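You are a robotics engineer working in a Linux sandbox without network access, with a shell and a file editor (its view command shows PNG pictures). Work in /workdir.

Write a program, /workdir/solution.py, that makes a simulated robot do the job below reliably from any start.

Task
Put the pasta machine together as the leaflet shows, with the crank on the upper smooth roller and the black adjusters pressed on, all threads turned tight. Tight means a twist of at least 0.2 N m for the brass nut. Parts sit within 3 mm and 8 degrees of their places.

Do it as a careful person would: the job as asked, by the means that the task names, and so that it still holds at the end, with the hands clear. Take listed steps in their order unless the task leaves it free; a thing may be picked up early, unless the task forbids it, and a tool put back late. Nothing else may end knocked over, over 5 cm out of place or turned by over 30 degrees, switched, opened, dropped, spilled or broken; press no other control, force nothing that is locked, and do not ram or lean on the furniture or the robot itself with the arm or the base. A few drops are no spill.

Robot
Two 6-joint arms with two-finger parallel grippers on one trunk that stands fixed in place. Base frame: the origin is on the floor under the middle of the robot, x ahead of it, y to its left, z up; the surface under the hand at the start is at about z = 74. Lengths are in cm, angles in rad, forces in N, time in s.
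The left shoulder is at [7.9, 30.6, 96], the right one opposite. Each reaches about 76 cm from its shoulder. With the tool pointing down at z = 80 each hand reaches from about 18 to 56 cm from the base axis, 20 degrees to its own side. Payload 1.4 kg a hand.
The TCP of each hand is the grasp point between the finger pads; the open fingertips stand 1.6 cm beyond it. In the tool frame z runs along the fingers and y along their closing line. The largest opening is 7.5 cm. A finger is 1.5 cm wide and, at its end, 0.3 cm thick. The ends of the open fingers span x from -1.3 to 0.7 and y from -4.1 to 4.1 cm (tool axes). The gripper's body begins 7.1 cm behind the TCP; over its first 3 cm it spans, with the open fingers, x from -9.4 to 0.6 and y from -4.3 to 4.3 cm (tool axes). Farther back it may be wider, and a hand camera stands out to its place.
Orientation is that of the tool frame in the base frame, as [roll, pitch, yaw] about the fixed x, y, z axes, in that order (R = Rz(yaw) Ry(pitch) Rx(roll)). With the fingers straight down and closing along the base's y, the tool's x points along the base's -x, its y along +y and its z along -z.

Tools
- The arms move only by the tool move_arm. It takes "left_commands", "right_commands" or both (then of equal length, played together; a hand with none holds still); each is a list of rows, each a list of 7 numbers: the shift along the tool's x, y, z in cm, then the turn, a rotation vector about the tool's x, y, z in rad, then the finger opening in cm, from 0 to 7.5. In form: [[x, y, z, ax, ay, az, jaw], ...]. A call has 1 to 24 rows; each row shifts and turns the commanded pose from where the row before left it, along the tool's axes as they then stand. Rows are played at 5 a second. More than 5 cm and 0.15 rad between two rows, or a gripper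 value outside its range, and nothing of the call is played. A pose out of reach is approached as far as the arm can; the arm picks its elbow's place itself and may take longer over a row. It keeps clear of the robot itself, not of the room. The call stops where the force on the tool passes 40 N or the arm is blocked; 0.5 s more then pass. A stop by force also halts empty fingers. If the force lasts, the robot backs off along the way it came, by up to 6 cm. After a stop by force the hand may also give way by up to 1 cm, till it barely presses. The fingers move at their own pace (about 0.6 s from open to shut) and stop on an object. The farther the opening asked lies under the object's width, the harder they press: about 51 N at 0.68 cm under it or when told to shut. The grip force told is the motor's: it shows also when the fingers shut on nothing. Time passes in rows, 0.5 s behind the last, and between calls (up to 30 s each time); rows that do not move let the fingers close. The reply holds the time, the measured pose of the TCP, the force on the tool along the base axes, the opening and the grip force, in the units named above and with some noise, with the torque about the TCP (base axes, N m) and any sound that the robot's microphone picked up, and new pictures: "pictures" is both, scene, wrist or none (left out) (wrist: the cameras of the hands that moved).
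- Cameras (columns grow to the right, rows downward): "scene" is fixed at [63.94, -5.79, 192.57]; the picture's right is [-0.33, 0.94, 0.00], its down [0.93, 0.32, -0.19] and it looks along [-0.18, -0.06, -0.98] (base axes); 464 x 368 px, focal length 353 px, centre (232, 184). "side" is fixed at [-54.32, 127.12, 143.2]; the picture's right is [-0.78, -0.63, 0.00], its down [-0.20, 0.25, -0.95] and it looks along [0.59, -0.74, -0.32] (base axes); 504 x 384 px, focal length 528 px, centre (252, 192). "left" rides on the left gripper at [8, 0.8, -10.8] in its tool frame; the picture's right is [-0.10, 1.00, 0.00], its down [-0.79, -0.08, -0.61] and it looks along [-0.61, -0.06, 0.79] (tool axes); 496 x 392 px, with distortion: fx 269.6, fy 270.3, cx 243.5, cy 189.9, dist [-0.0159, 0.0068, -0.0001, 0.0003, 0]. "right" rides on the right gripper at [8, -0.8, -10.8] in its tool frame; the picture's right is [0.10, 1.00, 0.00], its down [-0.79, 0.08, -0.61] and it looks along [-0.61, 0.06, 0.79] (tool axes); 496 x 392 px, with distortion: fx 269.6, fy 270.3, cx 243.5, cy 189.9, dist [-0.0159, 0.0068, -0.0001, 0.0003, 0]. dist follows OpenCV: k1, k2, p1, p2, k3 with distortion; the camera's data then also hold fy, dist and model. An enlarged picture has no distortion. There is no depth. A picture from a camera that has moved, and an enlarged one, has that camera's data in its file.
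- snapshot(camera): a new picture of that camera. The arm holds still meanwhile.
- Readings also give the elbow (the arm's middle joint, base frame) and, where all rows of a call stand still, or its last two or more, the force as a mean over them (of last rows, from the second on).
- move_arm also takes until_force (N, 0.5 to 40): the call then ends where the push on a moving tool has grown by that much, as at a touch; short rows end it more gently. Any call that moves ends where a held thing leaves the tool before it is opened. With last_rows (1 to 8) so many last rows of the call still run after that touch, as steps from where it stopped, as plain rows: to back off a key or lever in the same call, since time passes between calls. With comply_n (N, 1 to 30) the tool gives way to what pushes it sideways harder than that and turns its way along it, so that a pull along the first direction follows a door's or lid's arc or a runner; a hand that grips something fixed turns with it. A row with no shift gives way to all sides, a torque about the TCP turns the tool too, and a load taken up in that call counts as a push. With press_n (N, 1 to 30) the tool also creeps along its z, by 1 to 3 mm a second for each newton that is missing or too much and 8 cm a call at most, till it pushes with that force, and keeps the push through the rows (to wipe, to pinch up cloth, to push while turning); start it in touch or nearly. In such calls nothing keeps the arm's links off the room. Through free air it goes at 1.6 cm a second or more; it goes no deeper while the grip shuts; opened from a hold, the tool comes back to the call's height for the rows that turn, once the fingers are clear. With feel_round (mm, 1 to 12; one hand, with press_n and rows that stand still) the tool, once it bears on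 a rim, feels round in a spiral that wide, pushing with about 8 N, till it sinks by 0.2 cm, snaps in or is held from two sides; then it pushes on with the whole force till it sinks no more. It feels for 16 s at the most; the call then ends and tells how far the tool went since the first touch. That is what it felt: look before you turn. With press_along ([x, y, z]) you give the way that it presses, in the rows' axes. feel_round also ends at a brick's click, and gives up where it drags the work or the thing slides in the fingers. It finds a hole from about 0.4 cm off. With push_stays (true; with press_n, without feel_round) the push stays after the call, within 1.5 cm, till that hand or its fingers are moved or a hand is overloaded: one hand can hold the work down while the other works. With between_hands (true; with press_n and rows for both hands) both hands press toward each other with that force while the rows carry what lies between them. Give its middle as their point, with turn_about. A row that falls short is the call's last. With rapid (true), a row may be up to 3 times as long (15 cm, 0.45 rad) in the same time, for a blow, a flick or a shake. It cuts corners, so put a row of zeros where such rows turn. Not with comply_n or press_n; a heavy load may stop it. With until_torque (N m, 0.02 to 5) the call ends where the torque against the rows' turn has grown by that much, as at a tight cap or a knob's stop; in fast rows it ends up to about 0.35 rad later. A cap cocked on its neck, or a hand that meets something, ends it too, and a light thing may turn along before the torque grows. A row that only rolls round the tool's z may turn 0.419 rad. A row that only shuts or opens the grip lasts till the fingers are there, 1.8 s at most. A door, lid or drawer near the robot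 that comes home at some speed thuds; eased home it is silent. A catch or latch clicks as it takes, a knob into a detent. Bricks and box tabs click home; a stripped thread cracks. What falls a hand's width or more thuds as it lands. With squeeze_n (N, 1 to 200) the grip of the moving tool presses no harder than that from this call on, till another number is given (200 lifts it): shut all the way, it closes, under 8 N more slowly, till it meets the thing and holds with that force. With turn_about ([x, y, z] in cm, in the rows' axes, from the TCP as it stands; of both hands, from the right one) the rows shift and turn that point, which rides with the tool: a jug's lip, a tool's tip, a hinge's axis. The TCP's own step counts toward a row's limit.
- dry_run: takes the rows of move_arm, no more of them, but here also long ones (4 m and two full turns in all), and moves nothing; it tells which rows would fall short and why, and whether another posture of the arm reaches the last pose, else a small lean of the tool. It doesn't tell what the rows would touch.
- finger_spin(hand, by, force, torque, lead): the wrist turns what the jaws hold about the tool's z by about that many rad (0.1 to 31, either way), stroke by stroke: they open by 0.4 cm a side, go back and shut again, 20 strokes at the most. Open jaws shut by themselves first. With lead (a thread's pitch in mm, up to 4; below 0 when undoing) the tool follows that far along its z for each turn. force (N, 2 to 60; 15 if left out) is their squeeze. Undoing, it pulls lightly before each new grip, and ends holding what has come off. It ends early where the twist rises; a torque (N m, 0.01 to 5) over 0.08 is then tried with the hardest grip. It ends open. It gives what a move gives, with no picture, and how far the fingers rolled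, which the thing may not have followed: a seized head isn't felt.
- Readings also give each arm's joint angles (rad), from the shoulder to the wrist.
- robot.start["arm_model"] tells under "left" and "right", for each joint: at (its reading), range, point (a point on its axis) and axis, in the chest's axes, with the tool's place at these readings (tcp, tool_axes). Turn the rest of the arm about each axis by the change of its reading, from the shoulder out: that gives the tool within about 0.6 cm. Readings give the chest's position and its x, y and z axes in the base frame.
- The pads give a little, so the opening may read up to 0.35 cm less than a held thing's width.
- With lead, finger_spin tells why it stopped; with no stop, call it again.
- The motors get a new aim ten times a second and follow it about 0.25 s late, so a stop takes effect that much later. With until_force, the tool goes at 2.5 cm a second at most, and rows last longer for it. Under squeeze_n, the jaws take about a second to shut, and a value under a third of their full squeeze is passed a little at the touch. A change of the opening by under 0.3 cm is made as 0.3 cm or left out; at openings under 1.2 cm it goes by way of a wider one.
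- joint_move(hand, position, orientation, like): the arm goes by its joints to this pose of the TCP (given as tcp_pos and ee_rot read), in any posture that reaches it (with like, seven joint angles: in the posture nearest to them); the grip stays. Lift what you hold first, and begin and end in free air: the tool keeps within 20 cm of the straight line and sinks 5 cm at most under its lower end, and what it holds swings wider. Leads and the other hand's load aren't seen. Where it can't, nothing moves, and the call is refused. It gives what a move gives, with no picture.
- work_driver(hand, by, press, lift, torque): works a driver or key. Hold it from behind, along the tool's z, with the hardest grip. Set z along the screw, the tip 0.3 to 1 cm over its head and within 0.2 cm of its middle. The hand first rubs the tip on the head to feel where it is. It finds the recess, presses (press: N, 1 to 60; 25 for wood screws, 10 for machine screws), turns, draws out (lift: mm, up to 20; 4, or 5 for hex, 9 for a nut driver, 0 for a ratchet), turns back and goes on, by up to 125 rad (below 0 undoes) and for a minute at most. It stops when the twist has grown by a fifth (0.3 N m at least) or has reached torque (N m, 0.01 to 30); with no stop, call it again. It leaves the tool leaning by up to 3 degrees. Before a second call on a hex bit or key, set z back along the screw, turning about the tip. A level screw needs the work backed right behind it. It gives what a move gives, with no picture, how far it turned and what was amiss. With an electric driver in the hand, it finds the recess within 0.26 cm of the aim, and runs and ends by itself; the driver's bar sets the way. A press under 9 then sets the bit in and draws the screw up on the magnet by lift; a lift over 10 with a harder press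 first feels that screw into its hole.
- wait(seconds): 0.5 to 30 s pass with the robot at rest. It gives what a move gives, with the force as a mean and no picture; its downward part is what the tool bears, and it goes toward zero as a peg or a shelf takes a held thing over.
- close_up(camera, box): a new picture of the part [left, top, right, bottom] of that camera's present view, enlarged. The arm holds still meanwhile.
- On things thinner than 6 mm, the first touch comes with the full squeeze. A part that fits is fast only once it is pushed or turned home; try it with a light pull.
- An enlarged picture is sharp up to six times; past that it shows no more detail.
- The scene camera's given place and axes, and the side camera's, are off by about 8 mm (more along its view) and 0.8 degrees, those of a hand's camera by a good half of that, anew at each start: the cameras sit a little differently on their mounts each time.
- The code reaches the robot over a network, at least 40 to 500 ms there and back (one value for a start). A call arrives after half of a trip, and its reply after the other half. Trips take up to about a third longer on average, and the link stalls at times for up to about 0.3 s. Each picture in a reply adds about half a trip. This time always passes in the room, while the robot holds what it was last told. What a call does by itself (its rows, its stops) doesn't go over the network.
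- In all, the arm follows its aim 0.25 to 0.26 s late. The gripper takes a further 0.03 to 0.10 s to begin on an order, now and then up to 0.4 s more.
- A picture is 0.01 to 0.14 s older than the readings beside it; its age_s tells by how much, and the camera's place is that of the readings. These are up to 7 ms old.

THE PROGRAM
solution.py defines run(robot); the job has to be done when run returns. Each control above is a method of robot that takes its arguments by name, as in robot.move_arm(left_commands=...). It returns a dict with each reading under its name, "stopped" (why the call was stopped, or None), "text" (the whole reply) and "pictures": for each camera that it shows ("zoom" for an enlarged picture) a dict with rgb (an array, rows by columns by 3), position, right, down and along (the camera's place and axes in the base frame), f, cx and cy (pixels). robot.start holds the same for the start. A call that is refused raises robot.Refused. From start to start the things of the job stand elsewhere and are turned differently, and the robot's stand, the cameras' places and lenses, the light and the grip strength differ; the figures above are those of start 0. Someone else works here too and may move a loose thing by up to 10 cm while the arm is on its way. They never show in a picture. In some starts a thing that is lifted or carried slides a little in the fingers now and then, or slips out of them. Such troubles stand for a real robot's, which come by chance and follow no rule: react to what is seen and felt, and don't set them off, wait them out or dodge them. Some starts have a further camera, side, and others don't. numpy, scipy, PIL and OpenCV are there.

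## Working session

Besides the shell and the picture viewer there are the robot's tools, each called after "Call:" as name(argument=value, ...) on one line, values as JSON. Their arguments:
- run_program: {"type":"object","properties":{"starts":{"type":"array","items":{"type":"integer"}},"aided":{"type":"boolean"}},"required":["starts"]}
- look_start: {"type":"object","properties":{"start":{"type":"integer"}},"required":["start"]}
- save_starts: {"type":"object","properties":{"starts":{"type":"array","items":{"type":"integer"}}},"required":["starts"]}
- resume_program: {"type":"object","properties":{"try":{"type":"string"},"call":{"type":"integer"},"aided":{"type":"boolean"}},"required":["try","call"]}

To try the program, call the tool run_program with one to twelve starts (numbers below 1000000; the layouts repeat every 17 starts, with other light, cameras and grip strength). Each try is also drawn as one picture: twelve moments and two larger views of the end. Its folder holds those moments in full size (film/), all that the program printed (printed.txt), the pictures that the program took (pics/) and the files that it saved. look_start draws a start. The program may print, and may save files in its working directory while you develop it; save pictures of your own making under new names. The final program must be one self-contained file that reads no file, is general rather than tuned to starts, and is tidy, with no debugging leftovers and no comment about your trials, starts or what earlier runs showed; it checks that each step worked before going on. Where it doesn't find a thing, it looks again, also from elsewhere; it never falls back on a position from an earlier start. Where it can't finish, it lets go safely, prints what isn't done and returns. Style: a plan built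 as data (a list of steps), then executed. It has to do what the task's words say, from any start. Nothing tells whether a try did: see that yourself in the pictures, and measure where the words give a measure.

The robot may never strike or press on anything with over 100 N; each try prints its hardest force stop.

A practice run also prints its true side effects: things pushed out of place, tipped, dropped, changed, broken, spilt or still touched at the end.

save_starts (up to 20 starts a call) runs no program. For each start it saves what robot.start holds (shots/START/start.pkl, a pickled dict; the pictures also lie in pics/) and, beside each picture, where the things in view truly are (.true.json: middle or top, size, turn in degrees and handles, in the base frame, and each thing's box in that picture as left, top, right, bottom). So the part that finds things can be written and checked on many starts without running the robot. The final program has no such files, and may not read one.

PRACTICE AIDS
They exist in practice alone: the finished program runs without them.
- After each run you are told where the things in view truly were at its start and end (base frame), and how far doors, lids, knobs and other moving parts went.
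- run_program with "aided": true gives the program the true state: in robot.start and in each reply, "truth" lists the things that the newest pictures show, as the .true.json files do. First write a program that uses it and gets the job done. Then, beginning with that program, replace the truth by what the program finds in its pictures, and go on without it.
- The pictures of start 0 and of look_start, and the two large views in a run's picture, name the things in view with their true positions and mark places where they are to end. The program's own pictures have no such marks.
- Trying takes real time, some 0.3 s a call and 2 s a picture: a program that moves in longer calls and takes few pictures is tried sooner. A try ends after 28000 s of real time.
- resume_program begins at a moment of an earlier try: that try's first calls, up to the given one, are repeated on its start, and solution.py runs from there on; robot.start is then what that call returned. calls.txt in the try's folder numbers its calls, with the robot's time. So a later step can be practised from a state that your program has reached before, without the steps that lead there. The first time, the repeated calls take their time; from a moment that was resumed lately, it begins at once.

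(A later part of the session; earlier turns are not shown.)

```bash
cd /workdir; cat src/m_seat.py
```

```text
# ---------------------------------------------------------------- seating a part in the machine

class Seat:
    """Where a part belongs in the machine's frame, and the straight way in.

    gates are the heights over the seat at which the part can catch (at the first also by ledge lower), rest is the
    height to which it sinks by itself, shy is an offset that keeps it off its neighbours till the last gate,
    push lists the forces that send it home, and rolls are the turns about the way in with which it is put on."""

    def __init__(self, name, kind, T, gates, out=EZ, ledge=0.0, rest=0.0, shy=(0, 0, 0), most_lean=math.pi, push=(), rolls=(0.0,)):
        self.name, self.kind, self.T, self.gates, self.out, self.ledge = name, kind, T, gates, out, ledge
        self.rest, self.shy, self.most_lean, self.push = rest, np.array(shy, float), most_lean, push
        self.entries = [T @ turn(out, roll) for roll in rolls]

    def stations(self, world, thing, holder=None):
        way = world.machine[:3, :3] @ self.out * (self.gates[0] + HOVER)
        most_lean = self.most_lean + 8 * DEG * bool(holder)
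        return [Station(world, thing, world.machine @ T, way, True, most_lean, holder) for T in self.entries]


HOVER = 1.2
PROBES = [math.sqrt(max(0, k - 2)) * np.array([math.cos(2.4 * k), math.sin(2.4 * k)]) for k in range(32)]


def fetch(world, seat):
    """Gets a part for this seat into a hand that can seat it, regripping on the table if need be."""
    for arm in world.arms.values():
        if arm.held:
            look_at_held(world, arm)
            T = handiest(seat.stations(world, arm.held, arm), world.obstacles()) if arm.held.kind is seat.kind else None
            if T is not None:
                return use(world, arm), T
            put_away(world, arm)
    for _ in range(10):
        things, options = sorted(world.loose(seat.kind), key=lambda t: t.score < 0.6), []
        if not things:
            raise Trouble(f"no {seat.kind.name} is in sight")
        for thing in things:
            chain = plan_move(world, thing, seat.stations(world, thing))
            if chain:
                options.append((len(chain), len(options), thing, chain))
                if len(chain) == 1:
                    break
        if not options:
            make_room(world, things)
            continue
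        _, _, thing, chain = min(options)
        start, column, station = chain[0]
        arm, T, grip = start.choice(column)
        if pick(world, use(world, arm), thing, T, grip):
            if station.final:
                return arm, station.choice(column)[1]
            put_down(world, arm, station.choice(column)[1])
    raise Trouble(f"no grip works for the {seat.kind.name}")


class Seating:
    """A held part on its way into a seat."""

    def __init__(self, world, arm, seat, T):
        self.world, self.arm, self.seat, self.thing = world, arm, seat, arm.held
        wanted = inv(world.machine) @ T
        self.T = min((seat.kind.twin_nearest(entry, wanted) for entry in seat.entries), key=lambda entry: gap(entry, wanted)[1])
        self.hold, self.width = arm.hold, arm.width
        self.across = np.array([axis for axis in np.eye(3) if not axis @ seat.out])
        self.target, self.bias = np.zeros(3), np.zeros(3)

    def tool(self, height, aside=(0, 0, 0), twist=0.0):
        """The tool's pose with the part at this height over its seat."""
        T = nudge(self.T, np.concatenate([height * self.seat.out + aside, twist * self.seat.out]))
        return self.world.machine @ T @ inv(self.arm.grasp)

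    @property
    def place(self):
        """The offset of the part's tip from its seat, in the machine's axes."""
        return (inv(self.world.machine) @ self.arm.tool @ self.arm.grasp)[:3, 3] - self.T[:3, 3]

    @property
    def height(self):
        return self.place @ self.seat.out

    @property
    def aside(self):
        return self.place - self.height * self.seat.out

    @property
    def tilt(self):
        return rotvec(inv(self.world.machine) @ self.arm.tool @ self.arm.grasp @ inv(self.T))

    def picture(self):
        """A picture of the part and its seat, already used to place the machine."""
        world, arm = self.world, self.arm
        around = apply(world.machine, self.T[:3, 3] + np.array([(x, y, z) for x in (-4, 4) for y in (-6, 6) for z in (-3, 2)]))
        view = world.close_up(arm, np.vstack([apply(arm.tool @ arm.grasp, arm.held.shape.corners), around]), 1.0)
        if not world.sight_machine(arm, view):
            confirm_machine(world, arm)
            view.T = arm.camera
        return view

    def fit_part(self, view, offset, along, sideways):
        """Fits the part near this offset from its seat, with given doubts along its way in and across it."""
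        world, arm = self.world, self.arm
        T = arm.tool @ arm.grasp
        T = pose(apply(world.machine, self.T[:3, 3] + offset), T[:3, :3])
        cov = spread(np.where(self.seat.out, along, sideways), 1.5, world.machine)
        return world.sight_held(arm, view, [T], cov, T[:3, 3])

    def look_in_touch(self, gate):
        """A part that rests on a gate is at a known height, which leaves no doubt about its distance from the camera."""
        view, ray = self.picture(), self.sight
        slope = ray @ self.seat.out
        offset = self.place + ray * (gate - self.height) * slope / (slope ** 2 + 0.03)
        body = self.fit_part(view, offset, 0.05 + 0.01 * self.seat.kind.shape.radius, 0.2)
        if body.support > 0.45:
            self.arm.hold = inv(view.T) @ body.T
        trace("  in touch", self.place, self.tilt / DEG)

    def move(self, heights, aside, twist=0.0, step=0.6, **options):
        path, start = [], self.arm.tool
        for height in np.atleast_1d(heights):
            path += self.arm.line(self.tool(height, aside, twist), step, start)
            start = self.tool(height, aside, twist)
        done = self.arm.follow(path, **{"free": False, **options})
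        check_hold(self.world, self.arm)
        trace("  move", np.array(heights), aside, "%.1f" % (twist / DEG), "->", self.place, self.tilt / DEG, self.arm.reply[self.arm.hand + "_wrist_force"])
        return done

    def approach(self):
        travel(self.world, self.arm, self.tool(self.seat.gates[0] + HOVER, self.seat.shy), rest=2)
        check_hold(self.world, self.arm)
        look_at_held(self.world, self.arm, freedom=0.5, view=self.picture())
        tools = np.array([self.tool(self.seat.rest), self.tool(self.seat.gates[0])])
        room = clearance(self.world, self.arm, tools, self.arm.width, self.world.obstacles())
        trace("approach room", room, self.arm.kin.margin(tools), self.place, self.tilt / DEG)
        if room.min() < -0.25 or self.arm.kin.margin(tools).min() < -0.01:
            raise Trouble(f"{self.seat.name} has shifted too far in the fingers")
        if np.linalg.norm(self.aside - self.seat.shy) > 0.6 or np.linalg.norm(self.tilt) > 5 * DEG:
            self.move(self.seat.gates[0] + HOVER, self.seat.shy, free=True, rest=2)
            look_at_held(self.world, self.arm, freedom=0.5, view=self.picture())
        self.hold, self.arm.heard = self.arm.hold, ""

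    @property
    def is_beside(self):
        return self.seat.kind.shape.radius < 3 and np.linalg.norm(self.aside) > 0.8

    def foot(self, gate):
        """The lowest height at which the part can catch on a gate."""
        return gate - self.seat.ledge * (gate == self.seat.gates[0])

    def is_past(self, gate):
        floor = max(g for g in (*self.seat.gates, self.seat.rest) if g < gate)
        return self.height < self.foot(gate) - min(0.55 * (gate - floor), 0.7) and not self.is_beside

    @property
    def sight(self):
        """The camera's line of sight to the part, in the machine's axes."""
        return unit(self.T[:3, 3] + self.place - apply(inv(self.world.machine), self.arm.camera[:3, 3]))

    def probe(self, count):
        """A place on a spiral round the believed one, drawn out along the camera's line of sight."""
        sight, spot = self.across @ self.sight, PROBES[count] * (0.075 if self.seat.kind.shape.radius > 3 else 0.06)
        return (spot + 0.6 * sight * (spot @ sight)) @ self.across

    def feel_gate(self, gate):
        """Sets the part down off the middle of a gate, so that its height is known well enough to tell a shallow drop."""
        wanted = 0.65 * unit(np.cross(self.seat.out, self.sight))
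        for _ in range(3):
            self.move(gate + 0.9, wanted - self.bias, free=True, rest=2)
            self.move([gate + 0.3, gate - 1.0], wanted - self.bias, step=0.45)
            self.bias += 0.65 * (self.aside - wanted)
            if np.linalg.norm(self.aside - wanted) < 0.3:
                self.look_in_touch(gate)
                break
        self.move(gate + 1.0, self.aside)
        self.move(gate + 1.0, -self.bias, free=True)

    def tap(self, gate, count):
        """Sets the part down lightly on a gate, each time at another place round the believed one."""
        first = gate == self.seat.gates[0]
        on_rod = not first and self.seat.kind in (FRAME, BAR)
        twist = PROBES[count][0] / 90 if on_rod else PROBES[-count][1] / 300 * (count > 4 and self.seat.ledge > 0)
        if count and first:
            self.bias = np.clip(self.bias + 0.65 * (self.aside - self.target), -1.0, 1.0)
        self.target = self.probe(count)
        aside, depth = self.target - self.bias * first, 1.4 + 0.12 * min(count, 12) * on_rod
        if self.is_beside:
            self.move(self.seat.gates[0] + 1.0, self.aside)
        if count:
            self.move(max(gate + (1.0 if first else 0.75), self.height + 0.5), aside, twist, free=first)
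        self.sink_to(gate + 0.7, self.seat.shy)
        self.move([gate + 0.3, self.foot(gate) - depth][int(self.height < gate + 0.3):], aside, twist, 0.45)

    def sink_to(self, height, aside):
        """Lowers the part along its guides; where it sticks, it is eased back and pushed from another side."""
        stalls = 0
        while self.height > height + 0.6:
            before = self.height
            if stalls == 6:
                raise Trouble(f"{self.seat.name} jams")
            if stalls:
                self.move([before + 0.5, before - 2.5][stalls == 1:], self.aside / 2 + 2 * self.probe(stalls + 1), step=0.5)
            else:
                self.move(max(height, before - 3.5), aside, step=0.9)
            stalls = stalls + 1 if self.height > before - 0.25 else 0

    def insert(self):
        """Takes the part home, or else back out."""
        try:
            self.feed()
        except Trouble:
            if self.arm.held:
                self.withdraw()
            raise

    def feed(self):
        taps = dict.fromkeys(self.seat.gates, 0)
        if self.seat.gates[0] - self.seat.rest < 0.8:
            self.feel_gate(self.seat.gates[0])
        while not self.is_past(self.seat.gates[-1]):
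            gate = next(gate for gate in taps if not self.is_past(gate))
            if taps[gate] == len(PROBES):
                raise Trouble(f"{self.seat.name} does not go in")
            self.tap(gate, taps[gate])
            if not self.is_past(gate) and (taps[gate] < 3 or taps[gate] % 3 == 0):
                nearest = min((gate, self.foot(gate)), key=lambda height: abs(height - self.height))
                self.look_in_touch(nearest if abs(nearest - self.height) < 0.45 else self.height)
            taps[gate] += 1
        self.sink_to(self.seat.rest + 0.3, self.aside / 2)
        self.arm.load = 0.0
        self.move(self.seat.rest - 1.2, self.aside / 2, step=0.45)
        point, way = self.arm.grasp[:3, 3], -self.world.machine[:3, :3] @ self.seat.out
        self.thing.snapped = press(self.arm, self.tool(self.height - 0.2, self.aside / 2), way, point, self.seat.push)

    def withdraw(self):
        self.arm.relax()
        self.arm.load = self.seat.kind.weight
        self.move(max(self.height, self.seat.gates[0] + 2 * HOVER), self.aside, step=0.9)

    def release(self):
        self.thing.seat = self.seat.kind.twin_nearest(self.seat.T, self.T)
        self.world.filled[self.seat] = self.thing
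        if self.thing not in self.world.things:
            self.world.things.append(self.thing)
        let_go(self.world, self.arm, self.width + RELEASE + 0.1)

    def take_again(self, height):
        """Grips the part anew where it has caught on its way in."""
        world, arm, thing = self.world, self.arm, self.thing
        arm.hold, thing.seat = self.hold, moved(thing.seat, height * self.seat.out)
        travel(world, arm, self.tool(height) @ shift(z=-STAND_OFF), self.width + RELEASE + 0.1, rest=2)
        confirm_machine(world, arm)
        arm.reach(self.tool(height), 0.2, tries=2)
        close_fingers(arm, self.width)
        arm.held, thing.seat = world.filled.pop(self.seat), None
        check_hold(world, arm)
        look_at_held(world, arm, freedom=0.5, view=self.picture())


def measure(world, arm, thing, out=EZ, heights=(0.0,)):
    """How far a hand's camera shows a part out of its seat, and how well the picture bears that out."""
    poses = [world.machine @ moved(thing.seat, height * out) for height in heights]
    view = world.close_up(arm, apply(poses[0], thing.shape.corners), 4.0)
    rows = world.calibration.hand_rows(arm.hand, arm.kin, arm.q, arm.torque, view.T)
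    camera = Unknown(view.T, world.calibration.expect(rows) + spread(0.1, 0.2))
    others = [Body(shape, P) for shape, P in world.built([thing])] + world.riders(arm, camera)
    fit([(view, camera)], others + [Body(thing.shape, poses[0], matched=False)], (16, 12, 8, 5, 3, 2))
    cov = spread(np.where(out, 0.3, 0.04), np.where(out * (thing.kind is CRANK), 5.0, 1.0), world.machine)
    body = None
    for T in poses:
        if body is None or body.support < 0.7:
            other = locate(view, thing.shape, T, cov, T[:3, 3], [(b.shape, b.T) for b in others])
            body = other if body is None or other.support > body.support + 0.05 else body
    offset = (inv(world.machine) @ body.T - thing.seat)[:3, 3]
    trace("measure", thing.kind.name, "support %.2f seen %d" % (body.support, body.seen), offset, world.machine[:3, :3].T @ body.where.offset[3:] / DEG)
    snap("measure", view, others + [body])
    return offset @ out, body.support


def height_in(world, arm, seat, heights, first_look=0):
    """How far the part stands out of its seat, seen from here or else from other sides."""
    thing = world.filled[seat]
    for looks in range(first_look, first_look + 3):
        if looks:
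            look_from_elsewhere(world, arm, apply(world.machine @ thing.seat, thing.shape.centre))
            confirm_machine(world, arm)
        height, support = measure(world, arm, thing, seat.out, heights)
        if support > 0.5:
            return height
    world.forget(thing)
    raise Trouble(f"{seat.name} is not in its place")


def install(world, seat):
    """Fetches a part, puts it into its seat and looks whether it is home."""
    heights = (seat.rest, *seat.gates[-2:])
    is_home = lambda height: height < seat.rest + 0.25 or seat.kind in (NUT, ADJUSTER, CRANK)
    if seat in world.filled:
        if not is_home(height_in(world, use(world, nearest_arm(world, seat)), seat, heights, first_look=1)):
            raise Trouble(f"{seat.name} is stuck on its way in")
        return
    arm, T = fetch(world, seat)
    seating = Seating(world, arm, seat, T)
    for attempt in range(3):
        try:
            if not attempt:
                seating.approach()
            seating.insert()
        except Slipped:
            print(f"{seat.name} has left the fingers")
            if np.linalg.norm(seating.aside) > 3:
                raise
        seating.release()
        height = height_in(world, arm, seat, heights)
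        if is_home(height):
            return
        seating.take_again(height)
    seating.withdraw()
    raise Trouble(f"{seat.name} does not go home")


def nearest_arm(world, seat):
    return min(world.arms.values(), key=lambda arm: np.linalg.norm(arm.tool[:3, 3] - apply(world.machine, seat.T[:3, 3])))


ENDS = (("guard", -ROD), ("crank", ROD))
SEATS = ([Seat(f"the side frame at the {end} end", FRAME, shift(x, 0, 1.2), (12.0, 0.62)) for end, x in ENDS]
         + [Seat(f"the {tier} {kind.name}", kind, shift(0, y, z), (11.95 - z,), ledge=0.55)
            for tier, z in (("lower", 5.5), ("upper", 8.1)) for kind, y in ((SMOOTH, 3.5), (RIBBED, -3.5))]
         + [Seat(f"the {side} slide block at the {end} end", BLOCK, shift(x, y, 8.7), (2.1, 1.1))
            for side, y in (("rear", 3.5), ("front", -3.5)) for end, x in ENDS]
         + [Seat(f"the top bar at the {end} end", BAR, shift(x, 0, 10.8), (2.4, 0.6)) for end, x in ENDS]
         + [Seat(f"the brass nut at the {end} end", NUT, shift(x, 0, 11.95), (1.25,), rest=0.67, most_lean=2 * DEG) for end, x in ENDS]
         + [Seat("the gear guard", GUARD, shift(-11.3, 0, 1.2), (10.8, 0.62), shy=(-0.3, 0, 0))]
         + [Seat(f"the adjuster at the {end} end", ADJUSTER, shift(x, 3.5, 12.0), (1.0,), most_lean=2 * DEG, push=(5, 10, 15, 20, 24))
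            for end, x in ENDS]
         + [Seat("the crank", CRANK, shift(9.1, 3.5, 8.1), (2.1,), out=EX, push=(4,), rolls=(QUARTER, -QUARTER))])
```

```bash
cd /workdir; cat src/l_plan.py src/h_calib.py; grep -E "TROUBLE|LOST|TEXT" runs/041_start57/log.txt | cut -c1-260 | head -30
```

```text
# ---------------------------------------------------------------- choosing hands, grips and places to regrip

STAND_OFF, RELEASE = 4.5, 0.6


class Station:
    """A place of a part, the way by which it comes or leaves, and what each hand's grips cost there.

    With a holder, the only grip is the one that this arm has on the part."""

    def __init__(self, world, thing, T, way=(0, 0, 2.5), final=False, most_lean=math.pi, holder=None, fee=0.0):
        kind = thing.kind
        self.world, self.thing, self.way, self.final, self.fee = world, thing, np.array(way, float), final, fee
        self.grips = [Grip(inv(holder.grasp), holder.width, 0.0, holder.gripped.poor, None)] if holder else kind.grips
        self.poses = T @ kind.twins[::max(1, len(kind.twins) // 36)]
        self.tools = self.poses[:, None] @ np.array([g.T for g in self.grips])
        flat = self.tools.reshape(-1, 4, 4)
        lean = np.arccos(np.clip(-flat[:, :3, 2] @ unit(way), -1, 1))
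        self.openings = np.array([g.width + (RELEASE if final else g.slack) for g in self.grips])
        openings = np.tile(self.openings, len(self.poses))
        self.costs = np.full((2, len(flat)), np.inf)
        for h, arm in enumerate(world.arms.values()):
            chosen, margin = np.flatnonzero((flat[:, 2, 2] < 0.1) & (lean < most_lean) & (holder in (None, arm))), np.inf
            chosen = chosen[arm.lowest(flat[chosen], openings[chosen]) > world.level + 0.05]
            if final:
                chosen = chosen[world.shows_machine(arm, flat[chosen] + pose(way) - np.eye(4))]
            for stage in (np.eye(4), shift(z=-STAND_OFF), None):
                tools = flat[chosen] + pose(way) - np.eye(4) if stage is None else flat[chosen] @ stage
                q, here, _ = arm.kin.solve(tools)
                margin = np.minimum(margin, here)
                good = margin > 0.02
                chosen, margin, q = chosen[good], margin[good], q[good]
            stretch = np.maximum(0, 1.15 - q[:, 2]) ** 2 * (40 if final else 10)
            self.costs[h, chosen] = 0.35 / (margin + 0.02) + 0.6 * (q[:, 4] - QUARTER) ** 2 + 0.6 * lean[chosen] ** 2 + stretch
        self.costs = self.costs.reshape(2, *self.tools.shape[:2]) + [np.inf if final and g.poor else 0 for g in self.grips]
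        self.checked = np.zeros(self.costs.shape, bool)

    @property
    def best(self):
        """The cost of each hand and grip, with the part in its handiest turn."""
        return self.costs.min(1).ravel()

    def check(self, solids, entries):
        """Adds the price of tight room, or rules out what would touch something, for (hand, twin, grip) entries."""
        for h, opening in {(h, self.openings[g]) for h, _, g in entries}:
            t, g = np.array([(t, g) for hand, t, g in entries if hand == h and self.openings[g] == opening]).T
            tools, arm = self.tools[t, g], self.world.arms[HANDS[h]]
            room = clearance(self.world, arm, tools, opening, solids)
            free = np.flatnonzero(room > 0.03)
            for share in (0.25, 0.6, 1.0) * bool(len(free)):
                backed, lifted = tools[free] @ shift(z=-share * STAND_OFF), tools[free] + pose(share * self.way) - np.eye(4)
                room[free] = np.minimum.reduce([room[free], clearance(self.world, arm, backed, opening, solids),
                                                clearance(self.world, arm, lifted, opening - RELEASE, solids)])
            self.costs[h, t, g] += np.where(room > 0.03, 0.6 / (np.maximum(room, 0) + 0.1), np.inf)
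            self.checked[h, t, g] = True

    def confirm(self, solids, column):
        """Checks one hand and grip; tells whether its cost stands."""
        h, g = divmod(column, len(self.grips))
        t = self.costs[h, :, g].argmin()
        if self.checked[h, t, g]:
            above = lambda T: moved(T, self.way)
            if self.final and not self.world.sees_machine(self.world.arms[HANDS[h]], above(self.tools[t, g]), self.thing.shape,
                                                          above(self.poses[t]), self.grips[g].width):
                self.costs[h, t, g] = np.inf
            return bool(np.isfinite(self.costs[h, t, g]))
        open_ones = np.argwhere(np.isfinite(self.costs) & ~self.checked)
        order = np.argsort(self.costs[tuple(open_ones.T)] - 100 * ((open_ones[:, 0] == h) & (open_ones[:, 2] == g)))
        self.check(solids, open_ones[order[:40]].tolist())
        return False

    def is_open(self, solids):
        """Whether any grip works here."""
        while np.isfinite(self.best.min()):
            if self.confirm(solids, self.best.argmin()):
                return True
        return False

    def choice(self, column):
        """The arm, the part's pose and the grip."""
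        h, g = divmod(column, len(self.grips))
        return self.world.arms[HANDS[h]], self.poses[self.costs[h, :, g].argmin()], self.grips[g]


class Floor:
    """For each point of the table, how far it is from all that stands there and from the table's edge."""

    CELL, ORIGIN, SIZE = 0.5, np.array([10.0, -70.0]), (160, 280)

    def __init__(self, world, placed, reserved=()):
        free = cv2.fillConvexPoly(np.zeros(self.SIZE, np.uint8), self.cells(world.outline)[:, ::-1], 1)
        for points in [apply(T, hull) for shape, T in placed for hull in shape.hulls] + list(reserved):
            cv2.fillConvexPoly(free, cv2.convexHull(self.cells(points)[:, ::-1]), 0)
        self.free = ndimage.distance_transform_edt(free) * self.CELL

    def cells(self, points):
        return np.round((points[..., :2] - self.ORIGIN) / self.CELL).astype(np.int32)

    def room(self, points):
        cells = np.clip(self.cells(points), 0, np.array(self.SIZE) - 1)
        return self.free[cells[..., 0], cells[..., 1]]


def free_spots(world, thing, spared=(), **options):
    """Stations on free patches of the table, in each way of resting and in many headings."""
    floor = Floor(world, world.placed([thing]), spared)
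    grid = np.array([(x, y, 0) for x in np.arange(23, 60, 1.5) for y in np.arange(-48, 48.1, 1.5)])
    areas = np.digitize(grid[:, 1], (-25, -10, 0, 10, 25)) + 6 * (grid[:, 0] > 42)
    reach = np.min([np.linalg.norm(grid[:, :2] - arm.kin.root[:2], axis=1) for arm in world.arms.values()], 0)
    brink = 0.12 * np.maximum(0, 9 + 0.6 * thing.shape.radius - world.inland(grid)) ** 2
    spots = []
    usual = [rest for k, rest in enumerate(thing.kind.rests) if not (k and rest.fee)]
    for rest in usual if thing.kind.rest_of(thing.T) in usual else thing.kind.rests:
        for yaw in np.arange(max(1, round(rest.turns / DEG / 30))) * 30 * DEG:
            T = turn(EZ, yaw) @ rest.down
            T = moved(T, (*-apply(T, thing.shape.centre)[:2], world.level))
            room = floor.room(grid[:, None] + apply(T, thing.shape.outline)).min(1)
            fees = np.where(room > 1.6, 4 / np.minimum(room + 1e-3, 6) + 0.03 * np.abs(reach - 38) + brink, np.inf)
            for area in range(12):
                k = np.where(areas == area, fees, np.inf).argmin()
                if areas[k] == area and np.isfinite(fees[k]):
                    spots.append(Station(world, thing, moved(T, grid[k]), fee=fees[k] + rest.fee, **options))
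    return spots


def cheapest_chain(start, spots, goals, solids, hop=5.0):
    """Hops (from, column, to) that take a part from the start to a goal, by way of spots on the table if need be."""
    prices = np.tile([g.cost for g in start.grips], 2)
    stations = spots + goals
    table = np.array([s.best for s in stations])
    fees = np.array([s.fee for s in stations]) + hop
    for _ in range(400):
        leave, trail, best = (start.best + prices)[None], [], (np.inf, None)
        for _ in range(4 if spots else 1):
            origin, cheapest = leave.argmin(0), leave.min(0)
            arrive = table + cheapest + fees[:, None]
            trail.append((origin, arrive.argmin(1)))
            total = arrive.min(1)
            k = len(spots) + total[len(spots):].argmin()
            if total[k] < best[0]:
                best = (total[k], k, len(trail))
            leave = total[:len(spots), None] + table[:len(spots)] + prices
        if best[1] is None:
            return None
        chain, k = [], best[1]
        for depth in reversed(range(best[2])):
            column = trail[depth][1][k]
            before = trail[depth][0][column]
            chain.insert(0, (stations[before] if depth else start, column, stations[k]))
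            k = before
        sure = [s.confirm(solids, column) for a, column, b in chain for s in (a, b)]
        if all(sure):
            return chain
        for _, _, s in chain:
            table[stations.index(s)] = s.best
    return None


def plan_move(world, thing, goals, spared=()):
    """The hops for a loose thing; goals of None stands for any free spot."""
    solids = world.obstacles([thing])
    start = Station(world, thing, thing.T)
    if not start.is_open(solids):
        return None
    if goals is None:
        return cheapest_chain(start, [], free_spots(world, thing, world.reserved() + list(spared)), solids)
    return cheapest_chain(start, [], goals, solids) or cheapest_chain(start, free_spots(world, thing), goals, solids)


def handiest(stations, solids):
    """The part's pose at the cheapest open one of these stations, or None."""
    while stations:
        station = min(stations, key=lambda s: s.best.min() + s.fee)
        if not np.isfinite(station.best.min()):
            break
        if station.confirm(solids, station.best.argmin()):
            return station.choice(station.best.argmin())[1]
    return None


def blocker_of(world, thing):
    """A part that keeps the hands from this one, or None."""
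    near = sorted((t for t in world.loose() if t is not thing and t.kind.grips), key=lambda t: np.linalg.norm(t.centre - thing.centre))
    is_open = lambda t, gone: Station(world, t, t.T).is_open(world.obstacles([t, *gone]))
    for count in (1, 2, 3):
        for group in itertools.combinations(near[:5], count):
            if is_open(thing, group):
                return next((t for t in group if is_open(t, ())), None)
    return None
# ---------------------------------------------------------------- what the readings get wrong

STIFFNESS = np.array([80.0, 80.0, 80.0, 12.0, 10.0, 10.0])
PLAY_TORQUE = np.array([0.25, 0.25, 0.25, 0.08, 0.08, 0.08])


def skew(v):
    return np.cross(np.eye(3), v)


class Calibration:
    """Kalman filter for the machine's pose, the cameras' mounts and each joint's offset, play and flex."""

    SCENE, MACHINE = slice(0, 6), slice(6, 12)
    TERMS = ("offset", "mount", "play", "flex", "drift")
    DRIFT = np.array([0.8, 1.0, 1.0, 1.5, 1.5, 1.5]) * 1e-3

    def __init__(self, level):
        self.machine = shift(z=level)
        self.x = np.zeros(12 + 12 * len(self.TERMS))
        sd = np.zeros(len(self.x))
        sd[self.SCENE] = (0.8, 0.8, 1.6, DEG, DEG, DEG)
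        sd[self.MACHINE] = (3, 3, 0.3, 0.05 * DEG, 0.05 * DEG, 6 * DEG)
        self.at = {(hand, term): slice(12 + 6 * (len(self.TERMS) * i + k), 18 + 6 * (len(self.TERMS) * i + k))
                   for i, hand in enumerate(HANDS) for k, term in enumerate(self.TERMS)}
        for hand in HANDS:
            sd[self.at[hand, "offset"]] = 0.025
            sd[self.at[hand, "mount"]] = (0.35, 0.35, 0.45, 0.4 * DEG, 0.4 * DEG, 0.4 * DEG)
            self.x[self.at[hand, "play"]] = np.array([2.5, 1.5, 1.0, 1.0, 2.0, 1.0]) * 1e-3
            sd[self.at[hand, "play"]] = 1.2e-3
            self.x[self.at[hand, "flex"]] = np.array([0.4, 0.7, 0.5, 3.0, 1.5, 1.5]) * 1e-3
            sd[self.at[hand, "flex"]] = np.array([0.3, 0.3, 0.3, 1.5, 1.5, 1.5]) * 1e-3
            sd[self.at[hand, "drift"]] = self.DRIFT
        self.P = np.diag(sd ** 2)
        self.posture = dict.fromkeys(HANDS, np.zeros(6))

    @property
    def level(self):
        return self.machine[2, 3]

    def error(self, hand, torque):
        """True joint angles less the read ones."""
        term = lambda name: self.x[self.at[hand, name]]
        return term("offset") + term("drift") - term("play") * np.tanh(torque / PLAY_TORQUE) - term("flex") * torque

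    def mount(self, hand, stated):
        return nudge(stated, self.x[self.at[hand, "mount"]])

    def scene(self, stated):
        return nudge(stated, self.x[self.SCENE])

    def loosen(self, sideways, degrees):
        """The machine may have moved on the table."""
        self.P[self.MACHINE, self.MACHINE] += spread((sideways, sideways, 0), (0, 0, degrees))

    def unsettle(self, hand):
        """The arm's errors in this posture may be larger than usual, or the machine may have been nudged."""
        at = self.at[hand, "drift"]
        self.P[at, at] += np.diag((3 * self.DRIFT) ** 2)
        self.loosen(0.4, 1.5)

    def move_on(self, hand, q):
        """Errors that belong to one posture fade as the arm leaves it."""
        keep = math.exp(-np.linalg.norm(q - self.posture[hand]) / 0.8)
        at = self.at[hand, "drift"]
        self.x[at] *= keep
        self.P[at] *= keep
        self.P[:, at] *= keep
        self.P[at, at] += np.diag((1 - keep ** 2) * self.DRIFT ** 2)
        self.posture[hand] = q

    def against_machine(self, camera):
        H = np.zeros((6, len(self.x)))
        H[:, self.MACHINE] = -np.eye(6)
        H[:3, 9:12] = skew(camera[:3, 3] - self.machine[:3, 3])
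        return H

    def scene_rows(self, camera):
        """How the camera's pose against the machine depends on the state, and the noise on it."""
        H = self.against_machine(camera)
        H[:, self.SCENE] = np.eye(6)
        return H, spread(0.03, 0.01)

    def hand_rows(self, hand, kin, q, torque, camera):
        H, J = self.against_machine(camera), kin.jacobian(q, camera[:3, 3])
        H[:, self.at[hand, "offset"]] = H[:, self.at[hand, "drift"]] = J
        H[:, self.at[hand, "play"]] = -J * np.tanh(torque / PLAY_TORQUE)
        H[:, self.at[hand, "flex"]] = -J * torque
        H[:, self.at[hand, "mount"]] = np.kron(np.eye(2), kin.forward(q)[:3, :3])
        return H, J @ J.T * 0.4e-3 ** 2 + spread(0.012, 0.04)

    def expect(self, rows):
        H, noise = rows
        return H @ self.P @ H.T + noise

    def doubt(self, arm):
        """How far off, in cm, the machine may lie from where the arm's camera expects it."""
        S = self.expect(self.hand_rows(arm.hand, arm.kin, arm.q, arm.torque, arm.camera))
        A = np.hstack([-np.eye(3), skew(self.machine[:3, 3] - arm.camera[:3, 3])])
        return math.sqrt(np.linalg.eigvalsh(A @ S @ A.T).max())

    def adopt(self, other):
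        self.machine, self.x, self.P = other.machine, other.x, other.P

    def absorb(self, rows, camera):
        """Takes in the result of a fit whose camera started from expect(rows)."""
        S = self.expect(rows)
        K = np.linalg.solve(S, rows[0] @ self.P).T
        self.x += K @ camera.offset
        self.P -= K @ (S - camera.cov) @ K.T
        self.P = (self.P + self.P.T) / 2
        self.machine = nudge(self.machine, self.x[self.MACHINE])
        self.x[self.MACHINE] = 0
c84 p34 t172 TROUBLE the brass nut is not where it was 
c87 p34 t182 TEXT ['right hand out of reach, approached as far as the arm can: row 12 (row 12: the arm would meet the other arm; short by 3.4 cm and 0.087 rad)'] None
c103 p48 t196 TEXT ['left hand out of reach, approached as far as the arm can: row 1 (row 1: the arm would meet the other arm; short by 1.4 cm and 0.07 rad)'] None
c104 p48 t196 TROUBLE it found no way there; nothing moved Traceback (most recent call last):
c106 p48 t197 TROUBLE it found no way there; nothing moved Traceback (most recent call last):
c108 p48 t198 TROUBLE it found no way there; nothing moved Traceback (most recent call last):
c110 p48 t199 TROUBLE it found no way there; nothing moved Traceback (most recent call last):
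c112 p48 t201 TROUBLE it found no way there; nothing moved Traceback (most recent call last):
c114 p48 t202 TROUBLE it found no way there; nothing moved Traceback (most recent call last):
c116 p48 t203 TROUBLE it found no way there; nothing moved Traceback (most recent call last):
```

```bash
cd /workdir; cat src/g_kinds.py; ls runs/041_start57/ov | grep -E "^00(8|9)" ; grep -n "rivals" runs/041_start57/log.txt | head -5 | cut -c1-400
```

```text
# ---------------------------------------------------------------- kinds of things: how they rest and how they are gripped

class Rest:
    """One way of lying on the table, and how far a thing may depart from it when it lies on a rack.

    fee is the price of putting a thing down like this."""

    def __init__(self, shape, R=np.eye(4), turns=2 * math.pi, lift=0.0, slack=0.08, tilt=(0.4, 0.4), fee=0.0):
        self.down = shift(z=-apply(R, shape.corners)[:, 2].min()) @ R
        self.T, self.turns, self.slack, self.tilt, self.fee = moved(self.down, (0, 0, lift)), turns, slack, tilt, fee

    def spread(self, T, sideways, yaw=10.0):
        return spread((sideways, sideways, self.slack), (*self.tilt, yaw), T @ inv(self.T))


class Grip:
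    """A tool pose in a part's frame. A poor grip serves only to bring the part to a handier place."""

    def __init__(self, T, width, cost, poor, settled):
        self.T, self.width, self.cost, self.poor, self.settled = T, width, cost, poor, settled
        self.slack = 0.8 if poor else 1.3


def grips(point, closing, width, pitches, backs, approach=-EZ, cost=0.0, poor=False, skews=(0,)):
    """Grips that close on a point: tipped about the closing line, held back along the fingers, skewed about the approach."""
    found = []
    for across, pitch, back, askew in itertools.product((closing, -closing), pitches, backs, skews):
        square = pose(point, np.array([np.cross(across, approach), across, approach]).T)
        reach = turn(EY, -pitch * DEG) @ shift(z=-back)
        price = cost + 3 * poor + 2 * (back - backs[0]) + abs(askew) / 10
        found.append(Grip(square @ turn(EZ, askew * DEG) @ reach, width, price, poor, square @ reach))
    return found


class Kind:
    def __init__(self, name, shape, girth, rests, grips=(), axis=EZ, order=1, weight=0.2, sure=0.65):
        self.name, self.shape, self.girth, self.grips, self.weight, self.sure = name, shape, girth, grips, weight, sure
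        self.rests = [Rest(shape, **rest) for rest in rests]
        self.twins = np.array([turn(axis, k * 2 * math.pi / order) for k in range(order)])

    def rest_of(self, T):
        return max(self.rests, key=lambda rest: (rest.T @ self.twins)[:, 2, :3].dot(T[2, :3]).max())

    def twin_nearest(self, T, reference):
        """Of the poses in which the thing looks the same, the one most like the reference."""
        poses = T @ self.twins
        return poses[np.einsum("nij,ij->n", poses[:, :3, :3], reference[:3, :3]).argmax()]


HALF, QUARTER, ROUND = math.pi, math.pi / 2, 72
SKEWS = (-32, -22, -11, 0, 11, 22, 32)
TIPS = (-56, -50, -42, -33, -22, -11, 0, 11, 22, 33, 42, 50, 56)
RIGHTING = [sign * a for a in (38, 45, 52, 70, 90, 110, 128, 135, 142, 160, 180) for sign in (1, -1)]
UPSIDE_DOWN = turn(EY, HALF)

ROD = 8.3
BASE = Kind("base", base_shape(), 3.0, [{}], [g for x in (-ROD, ROD) for a in range(0, 180, 15)
                                             for g in grips((x, 0, 5.8), rot(EZ * a * DEG) @ EX, 2.0, (42, 50), (0.3,))])
FRAME = Kind("side frame", frame_shape(), 1.0,
             [dict(turns=HALF, lift=0.7, slack=0.3, tilt=(0.7, 1.5), fee=20.0), dict(R=turn(EY, QUARTER), tilt=(3, 3), slack=0.3, fee=12.0)],
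             grips((0, 0, 7.8), EX, 1.4, TIPS, (0.0, 0.8)) + grips((0, 0, 6.5), EY, 5.7, RIGHTING[:10], (1.1, 1.45), poor=True), order=2, weight=3.9)
RIBBED, SMOOTH = (Kind(name + " roller", roller_shape(name == "ribbed"), 1.0, [dict(lift=0.8, slack=0.7, tilt=(0.1, 2))],
                       grips((0, 0, 0), EY, 2.6, TIPS[2:-2], (0.4, 0.8))
                       + [g for x in (-6, -3, 0, 3, 6) for g in grips((x, 0, 0), EY, 2.6, (-42, -20, 0, 20, 42), (0.7, 1.3), cost=abs(x) / 2, poor=True)],
                       EX, ROUND, weight, sure=0.55) for name, weight in (("ribbed", 3.0), ("smooth", 4.2)))
BLOCK = Kind("slide block", block_shape(), 0.6,
             [dict(turns=HALF), dict(R=turn(EX, QUARTER), tilt=(6, 0.4), fee=8.0), dict(R=turn(EY, QUARTER), tilt=(0.4, 6), fee=12.0),
              dict(R=UPSIDE_DOWN, turns=HALF, fee=12.0)],
             grips((0, 0, 1.6), EX, 2.4, TIPS, (0.8, 1.15))
             + [g for closing, width in ((EX, 2.4), (EY, 1.9))
                for g in grips((0, 0, 1.6), closing, width, (0, 22, 42, 50, 54, 57), (1.0, 1.3, 1.7), poor=True, skews=SKEWS)
                + grips((0, 0, 1.25), closing, width, RIGHTING, (1.0, 1.45), poor=True)], order=2, weight=0.05)
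BAR = Kind("top bar", bar_shape(), 0.6,
           [dict(lift=0.6, slack=0.7, tilt=(8, 3)), dict(R=turn(EY, QUARTER), fee=12.0), dict(R=turn(EY, -QUARTER), fee=12.0),
            dict(R=UPSIDE_DOWN @ turn(EX, 5.7 * DEG), tilt=(1, 3), fee=12.0), dict(R=turn(EX, QUARTER), fee=30.0)],
           grips((0, 0, 0.7), EX, 1.6, TIPS, (0.9, 1.2)) + grips((0, -2, 0.7), EX, 1.6, TIPS, (0.9, 1.2), cost=1)
           + grips((0, 1.6, 0.7), EX, 1.6, TIPS, (0.9, 1.2), cost=1)
           + [g for a in range(-45, 46, 15) for g in grips((0, 3.5, 1.8), rot(EZ * a * DEG) @ EY, 0.6, TIPS, (1.2,), cost=abs(a) / 20, poor=True)]
           + grips((0, 3.5, 1.7), EY, 0.6, RIGHTING[:6], (1.4,), poor=True) + grips((0, 2, 0.6), EX, 1.6, RIGHTING, (1.0, 1.4), poor=True)
           + [g for side in (1, -1) for g in grips((0, 0, 0.6), EZ, 1.2, TIPS[2:-2], (1.1,), approach=side * EX, poor=True)],
           weight=1.0)
NUT = Kind("brass nut", nut_shape(), 0.7, [dict(turns=0), dict(R=turn(EY, QUARTER), fee=8.0), dict(R=UPSIDE_DOWN, turns=0, fee=12.0)],
           grips((0, 0, 1.35), EX, 2.44, TIPS, (0.8, 1.15)) + grips((0, 0, 1.2), EX, 2.44, RIGHTING, (1.0, 1.45), poor=True), order=ROUND)
GUARD = Kind("gear guard", guard_shape(), 1.2, [{}] + [dict(R=turn(axis, side * QUARTER), fee=12.0) for axis in (EY, EX) for side in (1, -1)],
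             grips((-0.85, 0, 10.0), EX, 0.94, TIPS, (0.9, 1.2)) + grips((-0.85, 0, 10.0), EY, 5.0, TIPS, (0.9, 1.2), cost=0.5)
             + grips((-0.85, 0, 9.9), EY, 5.0, RIGHTING[:10], (1.45,), poor=True)
             + grips((-0.85, 0, 10.0), EX, 0.94, RIGHTING[6:10], (0.9,), poor=True), weight=1.0)
ADJUSTER = Kind("adjuster", adjuster_shape(), 0.6, [dict(R=turn(EY, QUARTER), tilt=(0.4, 6)), dict(turns=0), dict(R=UPSIDE_DOWN, turns=0, fee=12.0)],
                grips((0, 0, 2.7), EX, 2.3, (0, *range(-135, -29, 15), *range(30, 136, 15)), (0.3, 0.8, 1.1))
                + grips((0, 0, 2.5), EX, 2.3, RIGHTING[12:], (1.0, 1.4), poor=True), order=ROUND, weight=0.1)
CRANK = Kind("crank", crank_shape(), 0.7, [dict(R=turn(EX, side * QUARTER)) for side in (1, -1)],
             [g for side in (1, -1) for g in grips((5.6, 0, -5.5), EZ, 2.0, TIPS[2:-2], (0.8, 1.0), approach=-side * EY)], weight=0.8, sure=0.6)
ROLLER_RACK = Kind("roller rack", roller_rack_shape(), 2.5, [dict(turns=HALF)])
FRAME_RACK = Kind("frame rack", frame_rack_shape(), 1.0, [dict(turns=HALF)])
BAR_RACK = Kind("bar rack", bar_rack_shape(), 0.5, [dict(turns=HALF)])
KIT = {GUARD: 1, FRAME: 2, RIBBED: 2, SMOOTH: 2, BAR: 2, CRANK: 1, BLOCK: 4, NUT: 2, ADJUSTER: 2, ROLLER_RACK: 1, FRAME_RACK: 1, BAR_RACK: 1}
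0082_brass_nut.jpg
0082_brass_nut.pkl
0084_brass_nut.jpg
0084_brass_nut.pkl
32:c50 p27 t97 rivals [(np.float64(0.46), np.float64(0.75), 0.0, 0), (np.float64(0.12), np.float64(0.0), 0.0, 0), (np.float64(0.46), np.float64(0.75), 0.0, 0), (np.float64(0.18), np.float64(0.33), 0.0, 1), (np.float64(0.24), np.float64(0.61), 0.0, 1)]
39:c67 p30 t133 rivals [(np.float64(0.92), np.float64(1.0), 0.0, 0)]
45:c82 p33 t167 rivals [(np.float64(0.5), np.float64(1.0), 0.0, 0), (np.float64(0.5), np.float64(1.0), 0.0, 0), (np.float64(0.4), np.float64(1.0), 0.0, 1), (np.float64(0.37), np.float64(1.0), 0.0, 1), (np.float64(0.62), np.float64(1.0), 0.0, 2)]
48:c84 p34 t172 rivals [(np.float64(0.49), np.float64(1.0), 0.0, 2), (np.float64(0.5), np.float64(1.0), 0.0, 0), (np.float64(0.34), np.float64(1.0), 0.0, 1), (np.float64(0.32), np.float64(1.0), 0.0, 1), (np.float64(0.49), np.float64(1.0), 0.0, 2)]
```

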